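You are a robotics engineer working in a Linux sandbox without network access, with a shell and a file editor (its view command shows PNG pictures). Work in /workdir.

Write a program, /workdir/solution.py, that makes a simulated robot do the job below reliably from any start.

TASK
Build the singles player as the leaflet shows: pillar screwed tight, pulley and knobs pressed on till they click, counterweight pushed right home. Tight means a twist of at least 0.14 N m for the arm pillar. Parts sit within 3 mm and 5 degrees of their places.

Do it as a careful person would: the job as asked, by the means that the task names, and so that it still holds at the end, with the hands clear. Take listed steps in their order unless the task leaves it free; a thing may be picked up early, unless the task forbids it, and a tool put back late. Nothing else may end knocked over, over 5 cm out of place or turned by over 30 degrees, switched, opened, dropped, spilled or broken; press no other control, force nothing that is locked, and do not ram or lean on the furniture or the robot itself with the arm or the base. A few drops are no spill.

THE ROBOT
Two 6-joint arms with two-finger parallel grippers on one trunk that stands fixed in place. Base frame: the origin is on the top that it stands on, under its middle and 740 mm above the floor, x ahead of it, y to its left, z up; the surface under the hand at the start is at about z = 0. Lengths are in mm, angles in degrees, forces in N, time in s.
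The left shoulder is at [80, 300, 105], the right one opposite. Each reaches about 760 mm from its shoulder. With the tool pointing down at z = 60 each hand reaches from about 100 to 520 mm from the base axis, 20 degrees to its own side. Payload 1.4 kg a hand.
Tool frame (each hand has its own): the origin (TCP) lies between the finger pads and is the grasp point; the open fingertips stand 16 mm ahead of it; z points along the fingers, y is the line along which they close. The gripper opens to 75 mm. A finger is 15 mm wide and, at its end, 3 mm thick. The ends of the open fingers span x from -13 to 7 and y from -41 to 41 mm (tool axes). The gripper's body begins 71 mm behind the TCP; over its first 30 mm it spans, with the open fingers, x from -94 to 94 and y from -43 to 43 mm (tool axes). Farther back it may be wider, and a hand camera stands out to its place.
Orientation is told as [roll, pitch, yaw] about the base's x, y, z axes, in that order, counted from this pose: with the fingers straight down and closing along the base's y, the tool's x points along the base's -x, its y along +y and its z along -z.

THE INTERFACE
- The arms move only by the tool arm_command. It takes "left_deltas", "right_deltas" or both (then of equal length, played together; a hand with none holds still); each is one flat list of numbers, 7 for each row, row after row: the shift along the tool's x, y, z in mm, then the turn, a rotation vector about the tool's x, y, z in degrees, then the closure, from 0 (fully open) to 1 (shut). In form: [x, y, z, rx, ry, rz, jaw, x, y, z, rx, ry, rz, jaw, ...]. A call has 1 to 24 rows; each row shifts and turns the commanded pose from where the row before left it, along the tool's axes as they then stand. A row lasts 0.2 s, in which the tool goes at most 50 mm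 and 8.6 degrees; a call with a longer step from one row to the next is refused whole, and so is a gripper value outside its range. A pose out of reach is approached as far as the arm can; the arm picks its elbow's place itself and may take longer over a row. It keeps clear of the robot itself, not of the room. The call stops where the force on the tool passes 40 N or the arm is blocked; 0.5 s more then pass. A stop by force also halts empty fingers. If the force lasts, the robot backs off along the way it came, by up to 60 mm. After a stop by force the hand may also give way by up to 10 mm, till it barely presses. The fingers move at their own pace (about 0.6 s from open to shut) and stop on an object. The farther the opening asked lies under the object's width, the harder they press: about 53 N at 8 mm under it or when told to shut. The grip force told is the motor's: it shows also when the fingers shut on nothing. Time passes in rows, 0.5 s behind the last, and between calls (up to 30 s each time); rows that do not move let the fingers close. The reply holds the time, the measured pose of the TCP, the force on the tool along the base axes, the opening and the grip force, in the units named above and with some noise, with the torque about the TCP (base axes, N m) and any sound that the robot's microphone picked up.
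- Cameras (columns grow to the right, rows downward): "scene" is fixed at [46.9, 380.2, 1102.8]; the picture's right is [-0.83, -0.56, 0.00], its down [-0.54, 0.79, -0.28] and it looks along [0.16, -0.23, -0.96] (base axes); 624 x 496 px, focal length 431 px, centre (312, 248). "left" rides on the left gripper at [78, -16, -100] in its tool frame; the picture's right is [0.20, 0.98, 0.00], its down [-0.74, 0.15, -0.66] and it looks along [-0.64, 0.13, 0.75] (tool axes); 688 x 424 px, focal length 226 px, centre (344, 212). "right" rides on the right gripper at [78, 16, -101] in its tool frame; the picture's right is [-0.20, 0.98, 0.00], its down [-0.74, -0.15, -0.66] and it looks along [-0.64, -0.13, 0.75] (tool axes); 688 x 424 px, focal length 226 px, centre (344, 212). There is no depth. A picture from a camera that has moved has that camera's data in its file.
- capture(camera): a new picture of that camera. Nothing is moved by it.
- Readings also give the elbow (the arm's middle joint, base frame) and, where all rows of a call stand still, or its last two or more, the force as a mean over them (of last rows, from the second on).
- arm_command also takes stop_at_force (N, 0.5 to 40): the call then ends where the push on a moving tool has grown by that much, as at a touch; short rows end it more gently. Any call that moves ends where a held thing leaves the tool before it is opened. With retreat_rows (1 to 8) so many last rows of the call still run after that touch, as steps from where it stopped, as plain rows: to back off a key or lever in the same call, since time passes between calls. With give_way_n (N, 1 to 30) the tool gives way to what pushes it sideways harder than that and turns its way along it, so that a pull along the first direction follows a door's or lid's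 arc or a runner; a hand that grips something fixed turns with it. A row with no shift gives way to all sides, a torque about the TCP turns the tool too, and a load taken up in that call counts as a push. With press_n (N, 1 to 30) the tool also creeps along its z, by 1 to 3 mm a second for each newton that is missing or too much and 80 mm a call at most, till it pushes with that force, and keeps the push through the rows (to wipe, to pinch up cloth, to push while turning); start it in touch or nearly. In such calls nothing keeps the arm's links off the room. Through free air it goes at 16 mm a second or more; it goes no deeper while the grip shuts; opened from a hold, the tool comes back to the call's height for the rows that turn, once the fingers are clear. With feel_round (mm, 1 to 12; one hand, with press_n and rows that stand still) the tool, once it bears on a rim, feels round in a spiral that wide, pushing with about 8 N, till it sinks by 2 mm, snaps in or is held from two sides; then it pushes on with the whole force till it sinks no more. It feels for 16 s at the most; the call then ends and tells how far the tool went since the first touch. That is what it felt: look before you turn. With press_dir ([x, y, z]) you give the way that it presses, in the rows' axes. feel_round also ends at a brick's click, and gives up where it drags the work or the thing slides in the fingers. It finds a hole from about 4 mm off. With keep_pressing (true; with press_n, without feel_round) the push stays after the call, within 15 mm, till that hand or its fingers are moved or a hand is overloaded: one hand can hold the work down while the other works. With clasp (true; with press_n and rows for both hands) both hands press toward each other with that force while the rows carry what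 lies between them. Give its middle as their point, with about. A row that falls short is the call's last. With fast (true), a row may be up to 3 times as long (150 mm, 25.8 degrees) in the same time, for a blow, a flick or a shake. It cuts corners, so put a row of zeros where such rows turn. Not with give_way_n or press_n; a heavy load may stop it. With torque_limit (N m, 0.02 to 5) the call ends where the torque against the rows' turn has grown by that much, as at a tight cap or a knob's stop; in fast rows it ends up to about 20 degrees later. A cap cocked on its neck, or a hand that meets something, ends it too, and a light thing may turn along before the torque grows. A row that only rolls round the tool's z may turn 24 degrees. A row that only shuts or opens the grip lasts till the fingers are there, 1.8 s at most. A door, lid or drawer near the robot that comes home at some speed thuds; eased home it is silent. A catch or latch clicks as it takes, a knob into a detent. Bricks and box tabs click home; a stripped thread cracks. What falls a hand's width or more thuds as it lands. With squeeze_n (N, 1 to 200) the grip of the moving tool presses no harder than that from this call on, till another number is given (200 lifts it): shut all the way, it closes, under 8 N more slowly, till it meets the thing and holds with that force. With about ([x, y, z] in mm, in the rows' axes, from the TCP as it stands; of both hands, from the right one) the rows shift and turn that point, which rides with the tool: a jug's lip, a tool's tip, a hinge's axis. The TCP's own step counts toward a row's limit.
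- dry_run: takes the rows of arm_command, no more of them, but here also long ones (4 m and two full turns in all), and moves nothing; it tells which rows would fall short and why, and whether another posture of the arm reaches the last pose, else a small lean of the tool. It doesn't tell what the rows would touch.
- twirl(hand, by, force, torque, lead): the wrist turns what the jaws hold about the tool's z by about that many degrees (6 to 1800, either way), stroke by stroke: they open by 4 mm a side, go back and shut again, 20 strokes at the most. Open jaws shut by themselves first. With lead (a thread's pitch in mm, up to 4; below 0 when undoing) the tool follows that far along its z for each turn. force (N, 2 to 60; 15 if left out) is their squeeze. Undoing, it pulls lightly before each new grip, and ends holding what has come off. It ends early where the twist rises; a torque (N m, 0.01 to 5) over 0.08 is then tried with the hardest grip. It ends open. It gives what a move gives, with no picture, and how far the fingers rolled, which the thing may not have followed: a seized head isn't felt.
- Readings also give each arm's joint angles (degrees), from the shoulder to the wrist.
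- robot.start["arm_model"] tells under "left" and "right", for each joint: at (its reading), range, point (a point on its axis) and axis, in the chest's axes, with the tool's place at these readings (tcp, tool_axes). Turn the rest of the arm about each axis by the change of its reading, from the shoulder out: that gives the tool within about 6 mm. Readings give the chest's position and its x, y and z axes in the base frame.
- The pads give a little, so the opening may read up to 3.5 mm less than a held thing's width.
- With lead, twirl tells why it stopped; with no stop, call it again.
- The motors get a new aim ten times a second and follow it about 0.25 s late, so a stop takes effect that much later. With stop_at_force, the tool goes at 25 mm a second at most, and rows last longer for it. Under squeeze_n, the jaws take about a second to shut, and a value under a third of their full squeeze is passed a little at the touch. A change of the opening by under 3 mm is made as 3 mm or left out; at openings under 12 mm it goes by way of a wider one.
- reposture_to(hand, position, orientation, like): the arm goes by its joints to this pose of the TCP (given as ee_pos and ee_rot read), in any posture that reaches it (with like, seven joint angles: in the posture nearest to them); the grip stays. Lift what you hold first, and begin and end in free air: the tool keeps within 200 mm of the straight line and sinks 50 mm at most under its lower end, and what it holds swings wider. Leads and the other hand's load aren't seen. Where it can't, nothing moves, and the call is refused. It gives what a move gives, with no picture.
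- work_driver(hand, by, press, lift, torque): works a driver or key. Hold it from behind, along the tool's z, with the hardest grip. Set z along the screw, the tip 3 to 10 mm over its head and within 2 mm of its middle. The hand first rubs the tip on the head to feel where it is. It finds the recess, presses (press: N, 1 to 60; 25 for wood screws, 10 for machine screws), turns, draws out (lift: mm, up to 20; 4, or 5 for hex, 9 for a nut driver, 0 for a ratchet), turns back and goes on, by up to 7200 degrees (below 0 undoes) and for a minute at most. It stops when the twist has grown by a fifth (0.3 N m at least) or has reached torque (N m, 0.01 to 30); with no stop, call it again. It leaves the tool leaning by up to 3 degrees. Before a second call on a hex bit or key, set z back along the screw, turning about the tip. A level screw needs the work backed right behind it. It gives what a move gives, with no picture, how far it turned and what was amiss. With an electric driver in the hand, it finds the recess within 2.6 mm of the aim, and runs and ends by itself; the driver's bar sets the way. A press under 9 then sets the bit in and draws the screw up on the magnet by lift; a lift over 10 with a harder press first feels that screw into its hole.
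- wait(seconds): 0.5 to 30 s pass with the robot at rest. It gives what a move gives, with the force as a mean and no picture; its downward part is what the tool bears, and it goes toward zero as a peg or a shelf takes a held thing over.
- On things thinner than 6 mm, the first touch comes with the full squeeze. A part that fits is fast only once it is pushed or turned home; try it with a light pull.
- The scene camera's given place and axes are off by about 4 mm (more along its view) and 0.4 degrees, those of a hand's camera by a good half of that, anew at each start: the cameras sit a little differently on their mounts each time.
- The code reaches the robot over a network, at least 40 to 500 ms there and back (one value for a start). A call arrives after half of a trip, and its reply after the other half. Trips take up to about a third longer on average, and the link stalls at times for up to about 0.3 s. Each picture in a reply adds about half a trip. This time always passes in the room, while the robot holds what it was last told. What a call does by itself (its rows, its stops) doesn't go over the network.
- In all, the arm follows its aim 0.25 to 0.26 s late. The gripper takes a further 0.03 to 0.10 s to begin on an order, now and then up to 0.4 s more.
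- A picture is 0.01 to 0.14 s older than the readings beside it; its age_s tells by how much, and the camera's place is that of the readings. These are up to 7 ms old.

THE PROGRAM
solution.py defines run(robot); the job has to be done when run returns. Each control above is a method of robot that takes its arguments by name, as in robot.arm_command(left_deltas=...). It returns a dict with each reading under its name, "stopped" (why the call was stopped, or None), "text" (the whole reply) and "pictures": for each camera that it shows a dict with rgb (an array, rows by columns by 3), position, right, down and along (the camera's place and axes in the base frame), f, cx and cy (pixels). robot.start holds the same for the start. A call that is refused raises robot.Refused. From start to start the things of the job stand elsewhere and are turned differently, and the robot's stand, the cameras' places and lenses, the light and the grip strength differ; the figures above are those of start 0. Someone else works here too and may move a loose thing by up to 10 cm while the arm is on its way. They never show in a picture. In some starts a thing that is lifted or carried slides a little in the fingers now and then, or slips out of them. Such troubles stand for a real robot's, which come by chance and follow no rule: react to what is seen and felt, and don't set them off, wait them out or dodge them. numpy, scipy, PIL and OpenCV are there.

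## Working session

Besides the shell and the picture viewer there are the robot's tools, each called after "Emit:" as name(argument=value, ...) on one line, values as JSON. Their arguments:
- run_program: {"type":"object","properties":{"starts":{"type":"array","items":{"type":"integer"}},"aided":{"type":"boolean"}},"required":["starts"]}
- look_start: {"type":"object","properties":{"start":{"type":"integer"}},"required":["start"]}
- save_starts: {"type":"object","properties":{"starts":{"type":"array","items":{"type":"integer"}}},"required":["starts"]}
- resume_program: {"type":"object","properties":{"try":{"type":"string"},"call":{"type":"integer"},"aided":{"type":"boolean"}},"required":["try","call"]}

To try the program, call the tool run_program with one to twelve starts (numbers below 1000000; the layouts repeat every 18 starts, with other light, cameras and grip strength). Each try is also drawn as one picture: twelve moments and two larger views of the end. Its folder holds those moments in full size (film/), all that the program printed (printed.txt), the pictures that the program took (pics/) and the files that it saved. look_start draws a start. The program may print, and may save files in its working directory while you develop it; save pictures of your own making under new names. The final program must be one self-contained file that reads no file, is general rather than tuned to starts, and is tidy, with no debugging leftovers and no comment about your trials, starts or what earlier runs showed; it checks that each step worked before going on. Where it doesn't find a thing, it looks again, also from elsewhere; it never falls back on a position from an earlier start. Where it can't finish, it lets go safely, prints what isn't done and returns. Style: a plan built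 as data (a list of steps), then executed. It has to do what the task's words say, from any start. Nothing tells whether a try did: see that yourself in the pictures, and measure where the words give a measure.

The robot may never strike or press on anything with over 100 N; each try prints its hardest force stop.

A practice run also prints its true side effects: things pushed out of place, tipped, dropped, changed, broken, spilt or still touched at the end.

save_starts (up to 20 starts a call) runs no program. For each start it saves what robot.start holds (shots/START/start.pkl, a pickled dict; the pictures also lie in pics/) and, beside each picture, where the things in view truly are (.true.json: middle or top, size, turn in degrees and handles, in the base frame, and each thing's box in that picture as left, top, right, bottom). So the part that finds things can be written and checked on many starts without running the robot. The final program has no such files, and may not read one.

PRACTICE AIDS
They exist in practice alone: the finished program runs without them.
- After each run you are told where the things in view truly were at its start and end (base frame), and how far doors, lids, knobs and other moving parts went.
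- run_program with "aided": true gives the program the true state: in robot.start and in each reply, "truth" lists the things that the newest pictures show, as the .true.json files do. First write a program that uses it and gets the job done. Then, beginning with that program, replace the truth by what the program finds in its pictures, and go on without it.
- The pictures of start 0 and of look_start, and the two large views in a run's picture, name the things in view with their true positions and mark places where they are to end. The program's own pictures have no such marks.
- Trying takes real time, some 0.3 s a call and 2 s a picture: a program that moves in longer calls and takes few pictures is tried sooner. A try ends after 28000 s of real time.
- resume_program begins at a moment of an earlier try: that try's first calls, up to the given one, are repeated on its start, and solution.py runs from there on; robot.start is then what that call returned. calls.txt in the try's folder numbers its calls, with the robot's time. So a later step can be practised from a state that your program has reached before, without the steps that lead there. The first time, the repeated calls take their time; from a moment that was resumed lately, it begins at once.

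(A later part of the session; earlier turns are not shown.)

```bash
cd /workdir && cat src/h_job.py
```

```text
# ---------------------------------------------------------------- taking parts and fitting them

THREAD = 1080.      # how far the pillar turns till it is down


def lined_up(part, X, goal):
    """Of all the poses in which the part would look as at `goal`, the one nearest to X."""
    if part.two_faced and X[:3, 2] @ goal[:3, 2] < 0:
        goal = goal @ shift(z=2 * part.solids[0].middle[2]) @ rx(180)
    M = inv(goal) @ X
    yaw = heading((M[0, 0] + M[1, 1], M[1, 0] - M[0, 1]))
    return goal @ rz(np.round(yaw * part.folds / 360) * 360 / part.folds if part.folds else yaw)


def offset(part, X, goal):
    """How the part at X is shifted and turned from the goal, along the goal's axes."""
    return untwist(inv(goal) @ lined_up(part, goal, X))


class Builder(Finder):
    def __init__(self, robot):
        super().__init__(robot)
        self.taken = None       # the hold on the part in hand, as it was when the fingers shut
        self.held = None        # that hold as last seen
        self.fast = False       # whether the present step's part is known to be tight, or to go no further
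        self.last_at = None     # where that part was last
        self.shunned = []       # poses of the tool at which something went wrong

    @property
    def clicked(self):
        return self.sounds[-1:] in (['snap'], ['click'])

    # Looking closely

    def inspect(self, view, part, screens=()):
        """Measures how the part sits in the fingers; it takes plain evidence to believe that it has slid or swung."""
        T = self.held.arm.tool(view.q)

        def refit(X, spread, rounds=COARSE, swell=.005):
            return fit([view], part.solids, X, spread, T, rounds, screens, swell)

        was = T @ inv(self.held.grip)
        seen = refit(was, (2, 1, 2, .1, .1, .1), COARSE if self.held is self.taken else COARSE[4:], .022)
        slid = refit(was, (8, 1.5, 8, .1, .1, .1))
        seen = slid if slid.support > seen.support + .05 else seen
        starts = [seen.pose] + [T @ shift(z=slide) @ ry(swing) @ inv(self.taken.grip)
                                for slide in (0, 7) for swing in (-20, 0, 20) if seen.support < .4]
        swung = max((refit(X, (6, 1.5, 6, 2, 8, 2)) for X in starts), key=SUPPORT)
        seen = swung if swung.support > seen.support + .1 else seen
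        if seen.support < .25:
            raise Trouble(f'the {part.name} is not to be seen in the fingers')
        self.held = replace(self.held, grip=inv(seen.pose) @ T)
        return seen

    def sight_seat(self, view, step, screens):
        """The step's seat as this picture tells it."""
        model = PLINTH + placed(self.assembly(), inv(self.plinth))
        about = self.plinth @ shift(*step.seat[:3, 3])
        seen = fit([view], model, self.plinth, (5, 5, 4, 1, 1, 1.5), about, screens=screens)
        if seen.support < .52:
            seen = max(seen, *(fit([view], model, shift(*way * 9) @ self.plinth, (6, 6, 4, 1, 1, 4), about, screens=screens)
                               for way in circle(1, 0, 6)), key=SUPPORT)
        if seen.support < .42:
            raise Adrift('the plinth is not where it was')
        if norm(move(seen.pose @ inv(self.plinth), about[:3, 3])[:2] - about[:2, 3]) > 3.5:
            self.plinth = levelled(seen.pose, PLINTH_TOP)
        return seen.pose @ step.seat

    def sight_both(self, step):
        """Sees the part in hand and its seat in one picture. Gives the tool's pose that would seat it, and the seat."""
        arm, part = self.held.arm, step.part
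        view = self.look(arm)
        self.inspect(view, part, placed(PLINTH, self.plinth) + self.assembly())
        seat = self.sight_seat(view, step, placed(self.load(part), arm.tool()))
        return self.aim_for(part, seat), seat

    def check(self, step, arm):
        """Looks at the part on its post or in its socket. Gives its pose and its seat's."""
        part, view = step.part, self.look(arm)
        seat = self.sight_seat(view, step, placed(part.solids, self.loose[part]))
        screens = placed(PLINTH[:1] + placed(self.assembly(), inv(self.plinth)), seat @ inv(step.seat))
        finds = []
        for short in np.arange(0, step.travel, 4):
            seen = fit([view], part.solids, seat @ shift(z=short), (.8, .8, 4, 1, 1, 3), seat @ shift(z=short),
                       screens=screens, swell=.01)
            finds.append(Find(self.rated([view], part, seen, screens), seen.pose, seen.support))
        merit, X, _ = max(finds, key=MERIT)
        if merit < .42:
            raise Astray(f'the {part.name} is not in its place')
        self.loose[part] = self.plinth @ step.seat @ inv(seat) @ X
        return X, seat

    # Taking and putting

    def load(self, part):
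        return placed(part.solids, inv(self.held.grip))

    def aim_for(self, part, X):
        """The tool's pose that brings the held part to X, or to a pose as good."""
        arm, grip = self.held.arm, self.held.grip
        return lined_up(part, arm.tool() @ inv(grip), X) @ grip

    def reach(self, arm, T, load=()):
        q = arm.solve(T, .5)
        if q is None:
            raise Trouble(f'the {arm.name} arm cannot reach there')
        self.park(self.other(arm))
        self.travel(arm, q, load)

    def hover(self, hold, height=HOVER):
        """Brings the open hand over a hold."""
        hold.arm.jaw = hold.opening
        self.reach(hold.arm, shift(z=height) @ hold.tool)

    def descend(self, arm, goal):
        """Lowers the open fingers round a part."""
        arm.glide(shift(z=12) @ goal, 12)
        arm.glide(goal, 5)
        if arm.tool()[2, 3] - goal[2, 3] > 4:
            raise Trouble('the fingers have come down on something')
        arm.settle(goal, 1.3)

    def withdraw(self, arm, height=HOVER):
        """Lifts the hand straight up, as far as it can."""
        for share in (1, .7, .4):
            path = arm.straight(shift(z=height * share) @ arm.tool(), step=12)
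            if path:
                return arm.drive(path)

    def grasp(self, part, hold):
        arm = hold.arm
        self.descend(arm, hold.tool)
        miss = untwist(inv(hold.tool) @ arm.tool())
        arm.grip(0, squeeze_n=200)
        if not -5 < arm.width - hold.width < 2.5:
            raise Trouble(f'the {part.name} is not rightly between the fingers')
        self.taken = self.held = replace(hold, grip=hold.grip @ shift(miss[0], 0, miss[2]))
        del self.loose[part]

    def pick(self, part, hold):
        """Takes the part up, unless a close look shows that it lies otherwise than was planned for."""
        arm = hold.arm
        self.hover(hold)
        self.study(self.look(arm), part)
        change = offset(part, self.loose[part], hold.pose)
        if norm(change[:3]) > 9 or norm(change[3:]) > 11:
            return False
        self.grasp(part, replace(hold, pose=hold.pose @ twist(change)))
        if not self.withdraw(arm):
            raise Trouble(f'the {part.name} did not come up')
        self.inspect(self.look(arm), part)
        return True

    def let_go(self, part, X):
        """Opens the fingers and draws the hand back, leaving the part at X."""
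        arm, width = self.held.arm, self.held.width
        self.loose[part], self.taken, self.held = X, None, None
        arm.grip(width + SLACK)
        self.withdraw(arm)

    def put_down(self, part, hold):
        arm = hold.arm
        self.reach(arm, shift(z=HOVER) @ hold.tool, self.load(part))
        self.inspect(self.look(arm), part)
        goal = self.aim_for(part, hold.pose)
        arm.glide(shift(z=6) @ goal, 12)
        arm.settle(shift(z=6) @ goal, 1.5)
        arm.push(goal, -UP, 3, 3)
        arm.ease()
        X = arm.tool() @ inv(self.held.grip)
        self.let_go(part, self.laid(part, untilted(squared(part, X) if X[2, 2] < .7 else X), part.middle(X)))
        self.study(self.look(arm), part)

    # Fitting

    def offer(self, step, aside):
        """Brings the part to just short of where it first touches. Gives the tool's goal and the way to it."""
        arm = self.held.arm
        goal, seat = self.sight_both(step)
        way, aside = -seat[:3, 2], shift(*seat[:3, :2] @ aside)
        arm.glide(shift(*-way * (step.travel + 8.5)) @ aside @ goal, 6)
        arm.creep(aside @ goal, way, step.travel + 4.5)
        return aside @ self.sight_both(step)[0], way

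    def enter(self, step, goal, way):
        """Lets the part find its post or socket under a light push. Gives how far it stays short of its seat."""
        arm = self.held.arm
        free = arm.creep(goal, way, step.travel - 2.5)
        if step.how == 'squeeze':
            arm.push(shift(*-way * (step.stiff - 3)) @ goal, way, 3.5)
            arm.ease()
            return (self.sight_both(step)[0] - arm.tool())[:3, 3] @ way
        short = arm.push(goal, way, 4) if free else step.travel
        if short > (step.travel + step.stiff) / 2:
            arm.ease()
            arm.send([arm.aim] * 3, press_n=8, press_dir=(way @ arm.tool()[:3, :3]).tolist(), feel_round=9)
            arm.recentre()
            short = arm.push(goal, way, 4)
        return short

    def press(self, step, goal, way):
        """Pushes the part home. Gives how far it stays short."""
        return 0. if self.clicked else self.held.arm.push(goal, way, step.force, 9 if step.how == 'click' else 2)

    def insert(self, step):
        """Sets the part in hand, which is near its seat, on its post or into its socket and lets it go."""
        arm, part = self.held.arm, step.part
        for aside in ((0, 0), (0, 0), (0, 1.5), (0, -1.5), (1.5, 0), (-1.5, 0)):
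            goal, way = self.offer(step, aside)
            short = self.enter(step, goal, way)
            entered = short < (step.travel + step.stiff) / 2
            if entered and (step.how in ('press', 'click') or step.how == 'slip' and short > 1.5):
                short = self.press(step, goal, way)
                entered = short < (4 if step.how == 'slip' else step.travel - 4)
            arm.ease()
            if entered and norm(np.cross((arm.tool() - goal)[:3, 3], way)) < 9:
                return self.let_go(part, self.plinth @ step.seat @ shift(z=max(short, 0)))
            arm.glide(shift(*-way * (step.travel + 8 - short)) @ arm.tool(), 4, 0 * way)
        raise Trouble(f'the {part.name} does not go on')

    def reseat(self, step):
        """Takes hold of a part that is not quite in its seat, and pushes it home or sets it on anew."""
        part, hold = step.part, self.seating(step)
        self.hover(hold, step.travel + STANDOFF)
        X, seat = self.check(step, hold.arm)
        self.grasp(part, replace(hold, pose=lined_up(part, hold.pose, X)))
        short = self.press(step, self.aim_for(part, seat), -seat[:3, 2])
        self.fast = short < 1
        hold.arm.ease()
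        if step.how == 'slip' and short > 2 or step.how == 'click' and not self.clicked:
            self.withdraw(hold.arm, step.travel + 8 - max(short, 0))
            return self.insert(step)
        self.let_go(part, self.plinth @ step.seat @ shift(z=max(short, 0)))

    def stroke(self, hold, seat, span, squeeze, torque, pace):
        """Grips the pillar and turns it by the span, or till the twist rises by that torque. Gives how far it got."""
        arm = hold.arm
        arc = [arm.solve(seat @ rz(-angle) @ hold.grip, .3) for angle in np.linspace(0, span, int(span / pace) + 1)]
        if any(q is None for q in arc):
            raise Trouble(f'the {arm.name} arm cannot turn there')
        arm.settle(seat @ hold.grip, 1.5)
        arm.grip(0, squeeze_n=squeeze)
        if abs(arm.width - hold.width + 1) > 4:
            raise Trouble('the pillar is not between the fingers')
        stopped = not arm.drive(arc[1:], arm.strain_for(-3 * UP, arm.q), torque_limit=torque)
        back = np.argmin(norm(np.array(arc) - arm.q))
        arm.ease()
        arm.grip(hold.width + 8, squeeze_n=200)
        arm.drive(arc[back::-1][::int(8 / pace)] + arc[:1])
        return back * span / (len(arc) - 1), stopped

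    def screw(self, step):
        """Runs the pillar down with a light grip, tightens it with a firm one, and tries whether it is tight."""
        stroke = Planner(self, step).strokes()
        hold, span, turned, self.fast = stroke[0], 10 * (len(stroke) - 1), 0, False
        self.hover(hold, 24)
        seat = shift(z=3) @ self.check(step, hold.arm)[1]
        self.descend(hold.arm, seat @ hold.grip)
        while not self.fast and turned < 2 * THREAD:
            angle, stopped = self.stroke(hold, seat, span, 15, .1, 8)
            turned += max(angle, 30)
            if stopped or turned > THREAD + 60:
                turned += self.stroke(hold, seat, min(span, 45), 200, .3, 2.5)[0]
                angle, stopped = self.stroke(hold, seat, min(span, 25), 200, .17, 2.5)
                self.fast = stopped and angle < 15
        hold.arm.grip(hold.width + SLACK)
        self.withdraw(hold.arm)

    def squeeze(self, step):
        """Pushes the weight home between the fingers, the other one bearing on the tone arm's pivot."""
        part = step.part
        planned = np.clip(offset(part, self.loose[part], self.plinth @ step.seat)[2], 0, step.travel - 2)
        hold = Planner(self, step, self.shunned).pinch(planned)
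        arm = hold.arm
        self.hover(hold, 30)
        X, seat = self.check(step, arm)
        short, home = offset(part, X, seat)[2], PIVOT_TO_WEIGHT + WEIGHT_LENGTH

        def astride(gap):
            return seat @ shift(z=(gap + planned) / 2) @ hold.grip

        self.descend(arm, astride(short))
        for gap in np.linspace(short, 0, 5)[1:]:
            arm.jaw = home + gap - 2
            arm.glide(astride(gap), 3, np.zeros(3))
        arm.grip(0, squeeze_n=45)
        self.fast = abs(arm.width - home + 1.5) < 2.5
        arm.grip(home + SLACK, squeeze_n=200)
        self.withdraw(arm)

    # The course of a step

    def seating(self, step):
        return min(Planner(self, step, self.shunned).seatings().values(), key=COST)

    def on_post(self, step, X):
        miss = offset(step.part, X, self.plinth @ step.seat)
        return norm(miss[:2]) < 5 and -4 < miss[2] < step.travel + 1 and norm(miss[3:5]) < 8

    def bring(self, step):
        """Carries the part to its seat, or to where it can be taken in a way that suits the seat."""
        part = step.part
        take, put, final = Planner(self, step, self.shunned).next_carry(self.loose[part])
        if not self.pick(part, take):
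            return
        self.fast = False
        if final:
            self.reach(put.arm, put.pose @ shift(z=step.travel + STANDOFF) @ put.grip, self.load(part))
            self.insert(step)
        else:
            self.put_down(part, put)

    def finish(self, step):
        """Checks the part in its seat and does what it still needs. Tells whether it needed nothing."""
        part, place = step.part, step.part.middle(self.plinth @ step.seat)
        arm = min(self.arms, key=lambda arm: norm(arm.tool()[:3, 3] - place))
        if norm(arm.tool()[:3, 3] - place) > 110:
            hold = self.seating(step)
            arm = hold.arm
            self.hover(hold, max(HOVER, step.travel + STANDOFF))
        miss = offset(part, *self.check(step, arm))
        fast = self.clicked if step.how == 'click' else self.fast
        if abs(miss[5]) < 3.5 and (miss[2] < 3 if fast else miss[2] < 2 and step.how in ('slip', 'press')):
            return True
        {'screw': self.screw, 'squeeze': self.squeeze}.get(step.how, self.reseat)(step)
        return False

    def recover(self, step, trouble):
        """Gets the hands free again after trouble; a part that is still held goes back to where it was."""
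        part = step.part
        arm = max(self.arms, key=lambda arm: abs(arm.q - PARKED).max())
        if isinstance(trouble, Astray):
            self.loose.pop(part, None)
        else:
            self.shunned.append(arm.tool())
        if self.held and abs(arm.width - self.held.width) > 7:
            self.last_at, self.taken, self.held = arm.tool()[:3, 3], None, None
            if norm(self.last_at - (self.plinth @ step.seat)[:3, 3]) < 70:
                self.loose[part] = self.plinth @ step.seat
        if not self.held:
            arm.grip(max(arm.width + SLACK * SNUG, arm.jaw), squeeze_n=200)
        if arm.tool()[2, 3] < 140 and not self.withdraw(arm) and arm.stopped:
            raise Trouble(f'the {arm.name} arm was stopped as it drew back')
        if isinstance(trouble, Adrift):
            self.refind_plinth()
        if self.held:
            self.put_down(part, Planner(self, step).way_out(self.taken))

    def advance(self, step):
        """Does the next thing that the step needs. Tells whether the step is done."""
        part = step.part
        if part not in self.loose:
            self.seek([part], self.last_at)
        if part not in self.loose:
            self.loose = {}
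            self.seek([other for other in PARTS if all(other is not done.part for done in self.built)])
        if part not in self.loose:
            raise Astray(f'the {part.name} is nowhere to be seen')
        self.last_at = part.middle(self.loose[part])
        if self.on_post(step, self.loose[part]):
            return self.finish(step)
        self.bring(step)
        return False

    def carry_out(self, step):
        """Works at a step till it is done; it gives up after too much trouble, or the same trouble too often."""
        troubles, pending, self.fast, self.shunned, self.last_at = [], None, False, [], None
        self.sounds.clear()
        for _ in range(24):
            try:
                if pending:
                    self.recover(step, pending)
                    if troubles.count(str(pending)) > 3:
                        break
                pending = None
                if self.advance(step):
                    del self.loose[step.part]
                    self.built.append(step)
                    return
            except Trouble as trouble:
                troubles, pending = [*troubles, str(trouble)], trouble
        raise Trouble(troubles[-1] if troubles else f'the {step.part.name} does not seat')

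    def prepare(self):
        self.get_bearings()
        self.calibrate()
        self.seek(PARTS, known=self.views)

    def clear_hands(self):
        """Sets down what may still be held, and draws both arms back."""
        if self.held:
            arm = self.held.arm
            with suppress(Trouble):
                arm.push(shift(z=-arm.tool()[2, 3]) @ arm.tool(), -UP, 3)
            arm.grip(self.held.opening)
            self.withdraw(arm)
        for arm in self.arms:
            with suppress(Trouble):
                self.park(arm)


def run(robot):
    builder = Builder(robot)
    try:
        builder.prepare()
        for step in PLAN:
            builder.carry_out(step)
    except (Trouble, robot.Refused) as trouble:
        left = ', '.join(step.part.name for step in PLAN if step not in builder.built)
        print(f'Stopped, as {trouble}. Not fitted: {left}.')
    if builder.leaflet is not None:
        builder.clear_hands()
```

```bash
cd /workdir && cat dev/log.py dev/hook.py | cut -c1-260; sed -n 1,40p runs/023_start75/log.txt | cut -c1-240
```

```text
def _r(x, n=1): return np.round(np.asarray(x, float), n) + 0
def _true(c, part, extra=False):
    T = c.robot.truth; t = T.get(part.name)
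    if not t or 'walnut plinth' not in T: return ''
    p = T['walnut plinth']; P = shift(*p['centre'][:2], PLINTH_TOP) @ rz(p['yaw'])
    seat = P @ _SEATS[part.name]; D = dots_of(part.solids)
    rel = np.array(t['centre']) - move(seat, (D.min(0) + D.max(0)) / 2)
    return f" TRUE {t['centre'] if norm(rel) > 70 else 'rel' + str(_r(rel @ seat[:3, :3]))} yaw {t['yaw']} tilt {t['tilt']}" + (f" plinth {p['centre'][:2]} {p['yaw']}" if extra else '')
_SEATS = {s.part.name: s.seat for s in PLAN}
def _line(c, what, *a): say(f'[{c.robot.n} t{c.robot.last["t"]:.0f}] {what}', *a)
def _wrap(cls, name):
    def deco(after):
        f = getattr(cls, name)
        def g(self, *a, **k):
            r = f(self, *a, **k); after(self, r, *a, **k); return r
        setattr(cls, name, g)
    return deco
_M = []; _T = []
_fit = fit
_F = []
def fit(*a, **k):
    r = _fit(*a, **k); _F.append(r); del _F[:-12]; return r
@_wrap(Finder, 'rated')
def _(c, r, views, part, seen, screens): _M.append((r, seen.support))
_study0 = Finder.study
def _study(c, view, part):
    X = c.loose[part]; _M.clear()
    try: _study0(c, view, part)
    finally: _line(c, 'study', part.name.split()[-1], 'merit', _r(max(_M), 2), 'change', _r(offset(part, c.loose[part], X)) if part in c.loose else 'GONE', 'at', _r(part.middle(c.loose.get(part, X)), 0), round(angle_between(c.loose.get(part, X)[:3, 2], UP)), _
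Finder.study = _study
@_wrap(Finder, 'find')
def _(c, r, part, views, chart, hint=None): _line(c, 'find', part.name, len(views), _r(r.merit, 2), *([_r(part.middle(r.pose), 0), round(angle_between(r.pose[:3, 2], UP))] if r.merit else []), _true(c, part))
@_wrap(Builder, 'inspect')
def _(c, r, view, part, screens=()):
    T = c.held.arm.tool(view.q); _line(c, '  held', 'sup', _r(r.support, 2), r.count, 'slid', _r(untwist(inv(T) @ r.pose @ c.taken.grip)), _true(c, part) if screens else '')
_seat0 = Builder.sight_seat
def _seat(c, view, step, screens):
    P = c.plinth; _F.clear(); r = None
    try: r = _seat0(c, view, step, screens); return r
    finally: _line(c, '  seat', 'sup', _r([f.support for f in _F], 2), _r(untwist(inv(P @ step.seat) @ r)) if r is not None else 'GONE')
Builder.sight_seat = _seat
_check0 = Builder.check
def _check(c, step, arm):
    _M.clear(); r = None
    try: r = _check0(c, step, arm); return r
    finally: _line(c, 'check', step.part.name.split()[-1], 'merit', _r(max(_M or [0]), 2), _r(offset(step.part, *r)) if r else 'GONE', 'fast', c.fast, _true(c, step.part, True))
Builder.check = _check
@_wrap(Builder, 'grasp')
def _(c, r, part, hold): _line(c, 'grasp', hold.arm.name, 'lean', round(angle_between(-hold.tool[:3, 2], UP)), 'width', _r(hold.arm.width - hold.width), 'miss', _r(untwist(inv(hold.tool) @ hold.arm.tool())))
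@_wrap(Arm, 'push')
def _(a, r, goal, way, most, beyond=1.5): say(f'    [{a.robot.n}] push', most, 'short', _r(r), 'miss', _r(untwist(inv(goal) @ a.tool())), 'f', a.robot.last[a.name + '_force'], *a.sounds)
@_wrap(Arm, 'creep')
def _(a, r, goal, way, until):
    m = (a.tool() - goal)[:3, 3]; s = -m @ way; say(f'    [{a.robot.n}] creep', until, r, 'short', _r(s), 'lateral', _r((m + s * way) @ goal[:3, :3]), 'rot', _r(untwist(inv(goal) @ a.tool())[3:]))
@_wrap(Builder, 'enter')
def _(c, r, step, goal, way): _line(c, 'enter', _r(r), 'of', step.travel)
@_wrap(Builder, 'stroke')
def _(c, r, hold, seat, span, squeeze, torque, pace): _line(c, 'stroke', span, squeeze, torque, '->', r[0], r[1], *([c.look(hold.arm) and _true(c, PILLAR, True)] if LOOKS and squeeze > 50 else []))
@_wrap(Builder, 'squeeze')
def _(c, r, step): _line(c, 'squeezed', c.fast)
@_wrap(Arm, 'grip')
def _(a, r, width, **k):
    if k.get('squeeze_n') == 45: say('    width', a.width)
@_wrap(Planner, 'next_carry')
def _(p, r, X): _line(p.cell, 'plan', p.part.name, r[0].arm.name, 'final' if r[2] else 'to ' + str(_r(r[1].pose[:3, 3], 0)), 'cost', _r([r[0].cost, r[1].cost]), 'q', _r(r[0].arm.solve(r[0].tool), 0), _r(r[0].arm.solve(r[1].tool), 0))
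_recover0 = Builder.recover
def _recover(c, step, trouble):
    _line(c, 'TROUBLE', step.part.name, trouble); _T.append(1); 'purpose' not in str(trouble) and len(_T) < 14 and print('T', c.robot.n, step.part.name.split()[-1], trouble); _recover0(c, step, trouble)
    if c.robot.last['t'] - c.t0 > CAP: raise _Skip
class _Skip(Exception): pass
CAP = 420
Builder.recover = _recover
_carry0 = Builder.carry_out
def _carry(c, step):
    c.robot.checkpoint(c); c.t0 = c.robot.last['t']
    if step.part is WEIGHT and PLAN[8] not in c.built or step.part is TONE_ARM and not (PLAN[6] in c.built and PLAN[7] in c.built) or c.t0 > 2200: return print('LEFT OUT', step.part.name)
    try: _carry0(c, step)
    except (_Skip, Trouble) as e:
        print('FAILED', step.part.name, e); say('FAILED', step.part.name, e)
        if c.held: raise Trouble('held')
Builder.carry_out = _carry
_prepare0 = Builder.prepare
def _prepare(c):
    if RESUME:
        d = c.robot.restore(*RESUME, Builder); c.__dict__.update(d.__dict__); PLAN[:] = PLAN[len(c.built):]; return
    _prepare0(c); T = c.robot.truth
    if 'walnut plinth' in T:
        p = T['walnut plinth']; G = c.plinth @ inv(shift(*p['centre'][:2], PLINTH_TOP) @ rz(p['yaw']))
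        say('gauge', untwist(inv(c.plinth) @ G @ c.plinth), *[_r(a.errors) for a in c.arms])
    if STEPS: PLAN[:] = [PLAN[i] for i in STEPS]
Builder.prepare = _prepare
STEPS = RESUME = None
LOOKS = True
_run = run
def run(robot):
    spy = Spy(robot)
    try: _run(spy)
    finally:
        if not isinstance(robot, Replay): spy.save()


# ======== development hook
import pickle as _pk, time as _time
np.set_printoptions(suppress=True, precision=2, linewidth=200)
_LOG = []
def say(*a, end='\n', **k):
    t = ' '.join(map(str, a)) + end; _LOG.append(t)
    if ECHO: print(t, end='')
    else: open('log.txt', 'a').write(t)
ECHO = not __import__('os').path.exists('solution.py') or __name__ in ('solution', 'solh', '__main__')
class Spy:
    def __init__(s, robot):
        s.r = robot; s.start = robot.start; s.Refused = robot.Refused; s.log = []; s.cks = {}; s.n0 = 0; s.truth = {}; s.last = robot.start; s.t0 = _time.time()
        s.note(robot.start)
    @property
    def n(s): return s.n0 + len(s.log)
    def checkpoint(s, c):
        arms = [{k: copy.deepcopy(v) for k, v in a.__dict__.items() if k not in ("robot", "camera_body", "camera", "sounds")} | dict(blues=[np.vstack(a.camera.samples)[::30]] * 12) for a in c.arms]
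        s.cks[s.n] = dict(arms=arms, mat=c.mat, plinth=c.plinth, leaflet=c.leaflet, loose={p.name: X for p, X in c.loose.items()}, built=len(c.built), truth=copy.deepcopy(s.truth))
        say(f'== checkpoint {s.n}: built {len(c.built)}')
    def restore(s, folder, n, cls):
        ck = _pk.load(open(folder + '/data.pkl', 'rb'))['cks'][n]; s.n0 = n
        c = cls.__new__(cls); st = s.start; s.start = _pk.load(open('/workdir/shots/0/start.pkl', 'rb')); c.__init__(s); s.start = st
        for a, d in zip(c.arms, ck['arms']): a.__dict__.update(d); a.camera.samples = d['blues']
        c.mat, c.plinth, c.leaflet, c.built = ck['mat'], ck['plinth'], ck['leaflet'], PLAN[:ck['built']]
        c.loose = {p: ck['loose'][p.name] for p in PARTS if p.name in ck['loose']}; s.truth = ck['truth']
        if 't' not in s.last: s.last = dict(t=0)
        return c
    def note(s, r):
        for t in r.get('truth') or []: s.truth[t['name']] = t
    def __getattr__(s, name):
        def call(**k):
            r = getattr(s.r, name)(**k); s.note(r)
            if 't' in r: s.last = r
            s.log.append((name, k, {a: b for a, b in r.items() if a != 'pictures'}, {c: {a: b for a, b in p.items() if a != 'rgb'} for c, p in r.get('pictures', {}).items()}))
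            extra = [l for l in r['text'].split('\n') if not re.match(r'(t:|head|left_|right_|chest|left joints|right joints|stops so far)', l)]
            if r['stopped']: extra.append('STOPPED ' + r['stopped'][:90])
            if extra and name not in ('capture', 'dry_run'): say(f'   [{s.n}]', name, *[f'{a}={b}' for a, b in k.items() if 'deltas' not in a and a != 'press_dir'], ':', ' | '.join(extra))
            return r
        return call
    def save(s, **more):
        _pk.dump(dict(log=s.log, cks=s.cks, n0=s.n0, start={a: b for a, b in s.start.items() if a != 'pictures'}, **more), open('data.pkl', 'wb'))
        print('calls', len(s.log), 'pictures', sum(l[0] == 'capture' for l in s.log), 'wall', round(_time.time() - s.t0), 'cpu', round(_time.process_time()), 'sim', s.last['t'])
def true_pose(part, t, cell):
    c = np.array(t['centre'], float); R = rz(t['yaw'])
    if t['tilt'] > 60: R = R @ (rx(-90) if part is WEIGHT else ry(-90))
    elif t['tilt'] > 3:
        g = np.array([cell.on_mat(c + d) - cell.on_mat(c - d) for d in np.eye(3)[:2]]); R = rz(heading(g)) @ ry(-t['tilt'])
    P = dots_of(part.solids)
    return shift(*c) @ R @ shift(*-(P.min(0) + P.max(0)) / 2)
def true_fix(c, T):
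    t = T['walnut plinth']; c.plinth = shift(*t['centre'][:2], PLINTH_TOP) @ rz(t['yaw'])
    t = T['counterweight']; t = T.get('blue work mat', dict(centre=[t['centre'][0], t['centre'][1] + 275])); c.mat = shift(*t['centre'][:2], MAT_TOP)
    t = T.get('singles player leaflet', dict(centre=[t['centre'][0] + 280, t['centre'][1]], yaw=-90)); c.leaflet = shift(*t['centre'][:2]) @ rz(t['yaw'] + 90) @ shift(-96)
class Replay:
    """Gives back the replies of an earlier try."""
    class Refused(Exception): pass
    def __init__(s, folder, n=0):
        import glob
        d = _pk.load(open(folder + '/data.pkl', 'rb')); s.log = d['log']; s.i = n - d['n0']; s.folder = folder
        files = sorted(glob.glob(folder + '/pics/*.png'), key=lambda f: int(f.split('/')[-1].split('_')[0]))
        s.start = dict(d['start'], pictures={})
        for f in files:
            if f.split('/')[-1].startswith('000_'):
                import json; s.start['pictures'][f.split('_')[-1][:-4]] = dict({k: np.array(v) for k, v in json.load(open(f[:-3] + 'json')).items()}, rgb=cv2.imread(f)[..., ::-1].copy())
        shots = [i for i, l in enumerate(s.log) if l[0] == 'capture']
        s.files = dict(zip(shots, files[len(files) - len(shots):]))
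    def __getattr__(s, name):
        def call(**k):
            if s.i >= len(s.log): raise SystemExit('end of log')
            n, _, r, pics = s.log[s.i]
            if n != name: raise SystemExit(f'diverged at {s.i}: {name} for {n}')
            r = dict(r, pictures={c: dict(p, rgb=cv2.imread(s.files[s.i])[..., ::-1].copy()) for c, p in pics.items()}); s.i += 1
            return r
        return call
[78 t239] find spoked platter 31 0.86 [400. 446.  13.] 0  TRUE [401.0, 446.0, 13.0] yaw -70.0 tilt 0
[78 t239] find tone arm 31 0.79 [366. -86.  19.] 0  TRUE [308.0, -89.0, 19.0] yaw -90.0 tilt 0
[78 t239] find platter hub 31 0.75 [215. 367.  13.] 0  TRUE [216.0, 367.0, 18.0] yaw -124.0 tilt 0
[78 t239] find singles adapter 31 0.84 [162. -80.  15.] 0  TRUE [162.0, -80.0, 15.0] yaw 154.0 tilt 0
[78 t239] find idler wheel 31 0.86 [ 221. -206.   17.] 0  TRUE [220.0, -204.0, 17.0] yaw 6.0 tilt 0
[78 t239] find brass bearing 31 0.76 [140. 356.  10.] 21  TRUE [141.0, 356.0, 10.0] yaw -169.0 tilt 22
[78 t239] find volume knob 31 0.83 [ 287. -290.   17.] 0  TRUE [286.0, -288.0, 17.0] yaw 103.0 tilt 0
[78 t239] find speed knob 31 0.86 [ 425. -273.   17.] 0  TRUE [424.0, -271.0, 17.0] yaw -89.0 tilt 0
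[78 t239] find motor pulley 31 0.76 [137. 464.   8.] 90  TRUE [138.0, 464.0, 8.0] yaw 88.0 tilt 90
[78 t239] find arm rest 31 0.72 [ 402. -237.   28.] 0  TRUE [400.0, -235.0, 32.0] yaw -90.0 tilt 0
[78 t239] find counterweight 31 0.71 [ 305. -166.   23.] 90  TRUE [305.0, -165.0, 23.0] yaw -90.0 tilt 90
[78 t239] find arm pillar 31 0.83 [ 460. -157.   21.] 90  TRUE [447.0, -153.0, 21.0] yaw 72.0 tilt 90
gauge [-0.27 -0.61  0.    0.    0.   -0.1 ] [-0.5 -0.1 -0.1  0.9 -1.4  2.9  0.4  0.2  0.7  4.2  3.7 -1.1  0.2 -0.3] [ 0.   0.2 -0.5 -1.   0.4 -1.6  0.4  0.1  0.6 -5.4  1.1 -0.1 -0.2 -0.4]
== checkpoint 78: built 0
[80 t239] plan brass bearing left to [220. 570.   4.] cost [1.2 4.1] q [-24.  10. 133.  69.  93. -16.] [-33.  21. 119.  48. 127. -78.]
[84 t280] study bearing merit [0.92 0.91] change [-4.1  1.  -3.7  0.5 21.4  0. ] at [139. 357.   5.] 0  TRUE [141.0, 356.0, 10.0] yaw -169.0 tilt 22
[84 t280] TROUBLE brass bearing no hand can get at the brass bearing
[96 t315] find brass bearing 3 0.73 [140. 356.   9.] 20  TRUE [141.0, 356.0, 10.0] yaw -169.0 tilt 22
[98 t315] plan brass bearing left to [220. 570.   4.] cost [1.2 4.1] q [-27.  12. 132.  69.  93. -14.] [-33.  21. 119.  48. 127. -78.]
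[101 t322] study bearing merit [0.11 0.27] change [0. 0. 0. 0. 0. 0.] at [140. 356.   9.] 20  TRUE [119.0, 377.0, 5.0] yaw -170.0 tilt 0
[101 t322] TROUBLE brass bearing the brass bearing is not where it was
[110 t342] find brass bearing 3 0.84 [118. 377.   5.] 0  TRUE [119.0, 377.0, 5.0] yaw -170.0 tilt 0
[114 t342] plan brass bearing left final cost [0.6 0.6] q [-15.  -8. 146.  61. 103. -32.] [ 16.  14. 110.  61.  69.  74.]
[117 t350] study bearing merit [0.89 0.85] change [0.  0.7 0.  0.  0.  0. ] at [118. 378.   5.] 0  TRUE [119.0, 377.0, 5.0] yaw -170.0 tilt 0
   [118] arm_command : left hand out of reach, approached as far as the arm can: row 1 (row 1: the arm would meet the robot's body; short by 5.0 mm and 1.0 degrees)
[119 t353] TROUBLE brass bearing the left arm was stopped
[133 t356] plan brass bearing left final cost [0.6 0.6] q [-15.  -8. 145.  62. 103. -32.] [ 16.  14. 110.  61.  69.  74.]
   [135] arm_command : left hand out of reach, approached as far as the arm can: row 2 (row 2: the arm would meet the robot's body; short by 5.0 mm and 0.0 degrees)
[136 t365] TROUBLE brass bearing the left arm was stopped on its way
[143 t368] plan brass bearing left final cost [0.6 0.6] q [-16.  -8. 146.  61. 103. -32.] [ 16.  14. 110.  61.  69.  74.]
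   [145] arm_command : left hand out of reach, approached as far as the arm can: row 3 (row 3: the arm would meet the robot's body; short by 6.0 mm and 0.0 degrees)
[146 t374] TROUBLE brass bearing the left arm was stopped on its way
[160 t377] plan brass bearing left final cost [0.6 0.6] q [-15.  -8. 145.  62. 103. -32.] [ 16.  14. 110.  61.  69.  74.]
   [162] arm_command : left hand out of reach, approached as far as the arm can: row 4 (row 4: the arm would meet the robot's body; short by 7.0 mm and 0.0 degrees)
[163 t386] TROUBLE brass bearing the left arm was stopped on its way
[170 t389] plan brass bearing left final cost [0.6 0.6] q [-16.  -8. 146.  61. 103. -32.] [ 16.  14. 110.  61.  69.  74.]
   [172] arm_command : left hand out of reach, approached as far as the arm can: row 3 (row 3: the arm would meet the robot's body; short by 5.0 mm and 0.0 degrees)
[173 t395] TROUBLE brass bearing the left arm was stopped on its way
FAILED brass bearing the left arm was stopped on its way
== checkpoint 175: built 0
```

```bash
cd /workdir && cat dev/why.py dev/why2.py dev/pv.py dev/pu.py dev/ed.py | cut -c1-260
```

```text
from pv import *
def cell(run,n=None):
    f='/workdir/runs/'+run;d=_pk_load(f) if 0 else __import__('pickle').load(open(f+'/data.pkl','rb'))
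    class F:
        start=__import__('pickle').load(open('/workdir/shots/0/start.pkl','rb'))
        class Refused(Exception): pass
        def dry_run(**k): raise F.Refused
    spy=Spy(F);c=spy.restore(f,n or max(d['cks']),Builder);return c,d
if __name__=='__main__':
  for run in sys.argv[1:]:
    c,d=cell(run);st=PLAN[len(c.built)];P=Planner(c,st);X=c.loose[st.part]
    print(run,st.part.name,'seatings',len(P.seatings()),'takings',len(P.takings(X)),X[:3,3],angle_between(X[:3,2],UP),'dry runs',sum(l[0]=='dry_run' for l in d['log']))
from s9 import *
import collections
def diag(P,hold,way=UP,reach=HOVER):
    arm, own = hold.arm, Obstacles(placed(P.part.solids, hold.pose));m=np.full(6,99.)
    for back in (0, reach, reach / 2):
        q = arm.solve(shift(*way * back) @ hold.tool, 1.5)
        if q is None: return None
        hand, links = arm.body(q, hold.width + SLACK);O=P.obstacles[arm]
        m=np.minimum(m,[O.room(hand[:2],20,-99),own.room(hand,20,-99),O.room(hand[2:],20,-99),O.room(links[1:],20,-99),Obstacles(links[:2]).room(hand,50,-99),99])
    return m[:5]
def listing(c,st,X,n=12):
    P=Planner(c,st);X=squared(st.part,X);out=[]
    for side in st.part.sides or np.arange(0,360,15):
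        for lean,G in P.bites.items():
            grip=rz(side)@G;T=X@grip
            if T[2,2]>-STEEPEST or abs(T[2,1])>.6: continue
            for arm in c.arms:
                if np.isfinite(P.awkwardness(arm,T)):
                    m=diag(P,Hold(arm,X,grip,st.part.width(side),0))
                    if m is not None: out.append(((m-(1,2,5,8,6)).min(),arm.name,side,lean,m.round(1),arm.solve(T).round(0),T[2,1].round(2)))
    out.sort(key=lambda o:-o[0]);print(st.part.name,len(out))
    for o in out[:n]: print('  ',round(o[0],1),*o[1:])
if __name__=='__main__':
    c=world(3)
    listing(c,PLAN[0],c.loose[BEARING]);print(len(Planner(c,PLAN[0]).seatings()));del c.loose[BEARING],c.loose[HUB]
    listing(c,PLAN[2],c.loose[PULLEY]);print(c.loose[PULLEY])
import sys;sys.path.insert(0,'/workdir/dev')
from solh import *
def views_of(folder):
    """{call: view with the calibrated pose}, truth after each call"""
    f='/workdir/runs/'+folder;R=Replay(f,_pk_load(f)['n0']);d=_pk_load(f)
    class F: start=__import__('pickle').load(open('/workdir/shots/0/start.pkl','rb'));Refused=Exception
    spy=Spy(F);c=spy.restore(f,min(d['cks']),Cell);T=dict(spy.truth);out={}
    for i,(n,k,r,p) in enumerate(d['log']):
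        for t in r.get('truth') or []: T[t['name']]=t
        if 't' in r:
            for a in c.arms: a.take(r)
        if n=='capture' and k['camera']!='scene':
            arm=c.arms[k['camera']=='right'];out[i+1+d['n0']]=(arm,arm.q,arm.width,R.files[i],p[k['camera']],dict(T),c.other(arm).q)
    def get(n):
        arm,q,w,file,p,T,q2=out[n];rgb=cv2.imread(file)[...,::-1].copy();v=View(dict(p,rgb=rgb));v.names=arm.camera.colour_names(v);v.arm,v.q,v.width,v.truth=arm,q,w,T;v.beside=sum(c.other(arm).body(q2),[]);arm.aim_view(v);return v
    return c,get,out,d
def _pk_load(f): return __import__('pickle').load(open(f+'/data.pkl','rb'))
def tile(v,solids,centre,half=45,sc=5,draw=True):
    u=v.pixels(centre[None])[0].round().astype(int);o=u-half
    im=cv2.resize(np.pad(v.rgb[...,::-1],((200,200),(200,200),(0,0)))[o[1]+200:o[1]+200+2*half,o[0]+200:o[0]+200+2*half],None,fx=sc,fy=sc,interpolation=cv2.INTER_CUBIC)
    if draw:
        P=np.vstack([s.edges(v.eye)[0] for s in solids]);P=P[v.sees(P,(),solids)]
        for x,y in (v.pixels(P)-o+.5)*sc-.5: cv2.circle(im,(int(round(x)),int(round(y))),1,(0,255,0),-1)
    return im
def sheet(ims,n=4):
    h=max(i.shape[0] for i in ims);w=max(i.shape[1] for i in ims)
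    ims=[np.pad(i,((0,h-i.shape[0]),(0,w-i.shape[1]),(0,0))) for i in ims];ims+=[0*ims[0]]*(-len(ims)%n)
    cv2.imwrite('/workdir/dev/v.png',np.vstack([np.hstack(ims[i:i+n]) for i in range(0,len(ims),n)]))
def seat_of(v,c,part):
    f=fit([v],PLINTH,c.plinth,(5,5,4,1,1,1.5));return f.pose@PLAN[PARTS.index(part)].seat
"""prints the tool's true pose (calibrated) and forces for calls a..b"""
from pv import *
run,a,b=sys.argv[1],int(sys.argv[2]),int(sys.argv[3])
f='/workdir/runs/'+run;d=_pk_load(f) if 0 else __import__('pickle').load(open(f+'/data.pkl','rb'))
class F: start=__import__('pickle').load(open('/workdir/shots/0/start.pkl','rb'));Refused=Exception
c=Spy(F).restore(f,max(k for k in d['cks'] if k<=a),Cell);step=PLAN[len(c.built)];seat=c.plinth@step.seat
for i,(n,k,r,p) in enumerate(d['log']):
    i+=1+d['n0']
    if a<=i<=b and 't' in r:
        arm=c.arms[any('right' in x or v=='right' for x,v in k.items() if isinstance(v,str) or 'deltas' in x)];arm.take(r);T=arm.tool()
        tips=dots_of(placed(fingers(arm.width),T))
        print(i,n[:7],arm.name,'tcp',(T[:3,3]-seat[:3,3]).round(1),'lean',round(angle_between(-T[:3,2],UP),1),'low',round(tips[:,2].min()-seat[2,3],1),'f',r[arm.name+"_force"],'tq',r[arm.name+"_torque"],'w',arm.width,r[arm.name+'_grasp_force'],re.findall(r"hea
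def sub(f,a,b):
    s=open(f).read()
    assert s.count(a)==1,(f,a,s.count(a))
    open(f,'w').write(s.replace(a,b))
A,B,C,D,E,F,G,H=['/workdir/src/'+n+'.py' for n in 'a_geom b_kit c_sight d_arm e_cell f_find g_plan h_job'.split()]
L='/workdir/dev/log.py'
```

```bash
cd /workdir && for s in 58 60 65 66; do echo "== $s"; grep -n -B4 -E "TROUBLE.*was stopped" runs/023_start$s/log.txt | cut -c1-250; done; echo; grep -h -o -E "out of reach.*|STOPPED.*" runs/023_start*/log.txt | sed -E 's/[0-9.]+/N/g' | sort | uniq -c | sort -rn | head -20
```

```text
== 58
30-== checkpoint 138: built 1
31-[156 t280] plan platter hub left final cost [0.1 0. ] q [-51. -32. 150.  54.  96.  36.] [22. 15. 98. 58. 90. -4.]
32-[160 t289] study hub merit [0.75 0.65] change [0.3 1.2 0.  0.  0.  0. ] at [148. 388.   5.] 0  TRUE [148.0, 386.0, 10.0] yaw 161.0 tilt 0
33-   [161] arm_command : left hand out of reach, approached as far as the arm can: row 2 (row 2: the arm would meet the robot's body; short by 7.0 mm and 0.0 degrees)
34:[162 t291] TROUBLE platter hub the left arm was stopped
35-[203 t294] plan platter hub left final cost [0.1 0. ] q [-39. -31. 150.  54.  87. -41.] [22. 15. 98. 58. 90. -4.]
36-[207 t304] study hub merit [0.77 0.71] change [ 1.6 -0.9  0.   0.   0.   0. ] at [150. 387.   5.] 0  TRUE [148.0, 386.0, 10.0] yaw 161.0 tilt 0
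37-   [208] arm_command : left hand out of reach, approached as far as the arm can: row 3 (row 3: the arm would meet the robot's body; short by 4.0 mm and 0.0 degrees)
38:[209 t306] TROUBLE platter hub the left arm was stopped
== 60
31-== checkpoint 137: built 1
32-[153 t320] plan platter hub left final cost [0.1 0. ] q [ 40. -33. 152.  57.  96.  40.] [45. 26. 84. 64. 91.  3.]
33-[156 t328] study hub merit [0.77 0.66] change [1.9 0.7 0.  0.  0.  0. ] at [135. 223.   5.] 0  TRUE [135.0, 222.0, 10.0] yaw -28.0 tilt 0
34-   [157] arm_command : left hand out of reach, approached as far as the arm can: row 3 (row 3: the arm would meet the robot's body; short by 9.0 mm and 0.0 degrees)
35:[158 t330] TROUBLE platter hub the left arm was stopped
--
91-== checkpoint 326: built 5
92-[336 t479] plan singles adapter right final cost [0.5 0.3] q [  8. -46. 155.  49.  97.  29.] [46. 33. 69. 74. 86. 86.]
93-[341 t492] study adapter merit [0.87 0.79] change [-2.3  1.2  0.8  3.6  1.4  0. ] at [ 196. -277.   14.] 25  TRUE [197.0, -277.0, 14.0] yaw 40.0 tilt 26
94-   [342] arm_command : right hand out of reach, approached as far as the arm can: row 3 (row 3: the arm would meet the robot's body; short by 8.0 mm and 1.0 degrees)
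95:[343 t494] TROUBLE singles adapter the right arm was stopped
96-[357 t497] plan singles adapter right final cost [0.3 0.6] q [  1. -24. 146.  52.  88.  13.] [40. 27. 84. 63. 71. 96.]
97-[360 t501] study adapter merit [0.9  0.84] change [ 0.7 -0.1 -0.4  0.7  0.1  0. ] at [ 197. -278.   14.] 25  TRUE [197.0, -277.0, 14.0] yaw 40.0 tilt 26
98-   [362] arm_command : right hand out of reach, approached as far as the arm can: row 3 (row 3: the arm would meet the robot's body; short by 3.0 mm and 0.0 degrees)
99:[363 t505] TROUBLE singles adapter the right arm was stopped
== 65
14-== checkpoint 80: built 0
15-[115 t242] plan brass bearing right final cost [0.1 0. ] q [ 76. -24. 148.  54.  94.  30.] [ 5. 18. 97. 61. 90. -1.]
16-[119 t276] study bearing merit [0.87 0.81] change [0.9 0.2 0.  0.  0.  0. ] at [  73. -159.    5.] 0  TRUE [68.0, -163.0, 5.0] yaw 46.0 tilt 0
17-   [120] arm_command : right hand out of reach, approached as far as the arm can: row 1 (row 1: the arm would meet the robot's body; short by 9.0 mm and 1.0 degrees)
18:[121 t279] TROUBLE brass bearing the right arm was stopped
== 66
14-== checkpoint 82: built 0
15-[90 t214] plan brass bearing left final cost [0. 0.] q [-21. -18. 142.  49.  93.   9.] [ 20.  11. 106.  56.  92.   5.]
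16-[94 t253] study bearing merit [0.83 0.76] change [ 0.1 -0.3  0.   0.   0.   0. ] at [212. 359.  13.] 0  TRUE [212.0, 358.0, 13.0] yaw 37.0 tilt 0
17-   [96] arm_command : left hand out of reach, approached as far as the arm can: row 3 (row 3: the arm would meet the robot's body; short by 3.0 mm and 0.0 degrees)
18:[97 t257] TROUBLE brass bearing the left arm was stopped

     12 out of reach, approached as far as the arm can: row N (row N: the arm would meet the robot's body; short by N mm and N degrees)
      7 STOPPED stopped in row N (left hand): the torque grew by the amount asked; the commanded pose is n
      6 STOPPED stopped in row N (right hand): the torque grew by the amount asked; the commanded pose is 
      6 STOPPED stopped in row N (right hand): it sank and bears again, or is held from two sides; the com
      4 STOPPED stopped in row N (left hand): the torque grew by the amount asked; the commanded pose is 
      3 STOPPED stopped in row N (right hand): the held thing left the tool; the commanded pose is now the
      2 STOPPED stopped in row N (right hand): the torque grew by the amount asked; the commanded pose is
      2 STOPPED stopped in row N (left hand): it sank and bears again, or is held from two sides; the comm
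      1 out of reach, approached as far as the arm can: row N (row N: joint N at its end (N is at the shoulder); short by N mm and N degrees) | the left tool went since the first touch: [-N, -N, -N]
      1 STOPPED stopped in row N (right hand): the arm was blocked; the commanded pose is now the measured
      1 STOPPED stopped in row N (left hand): the held thing left the tool; the commanded pose is now the 
```

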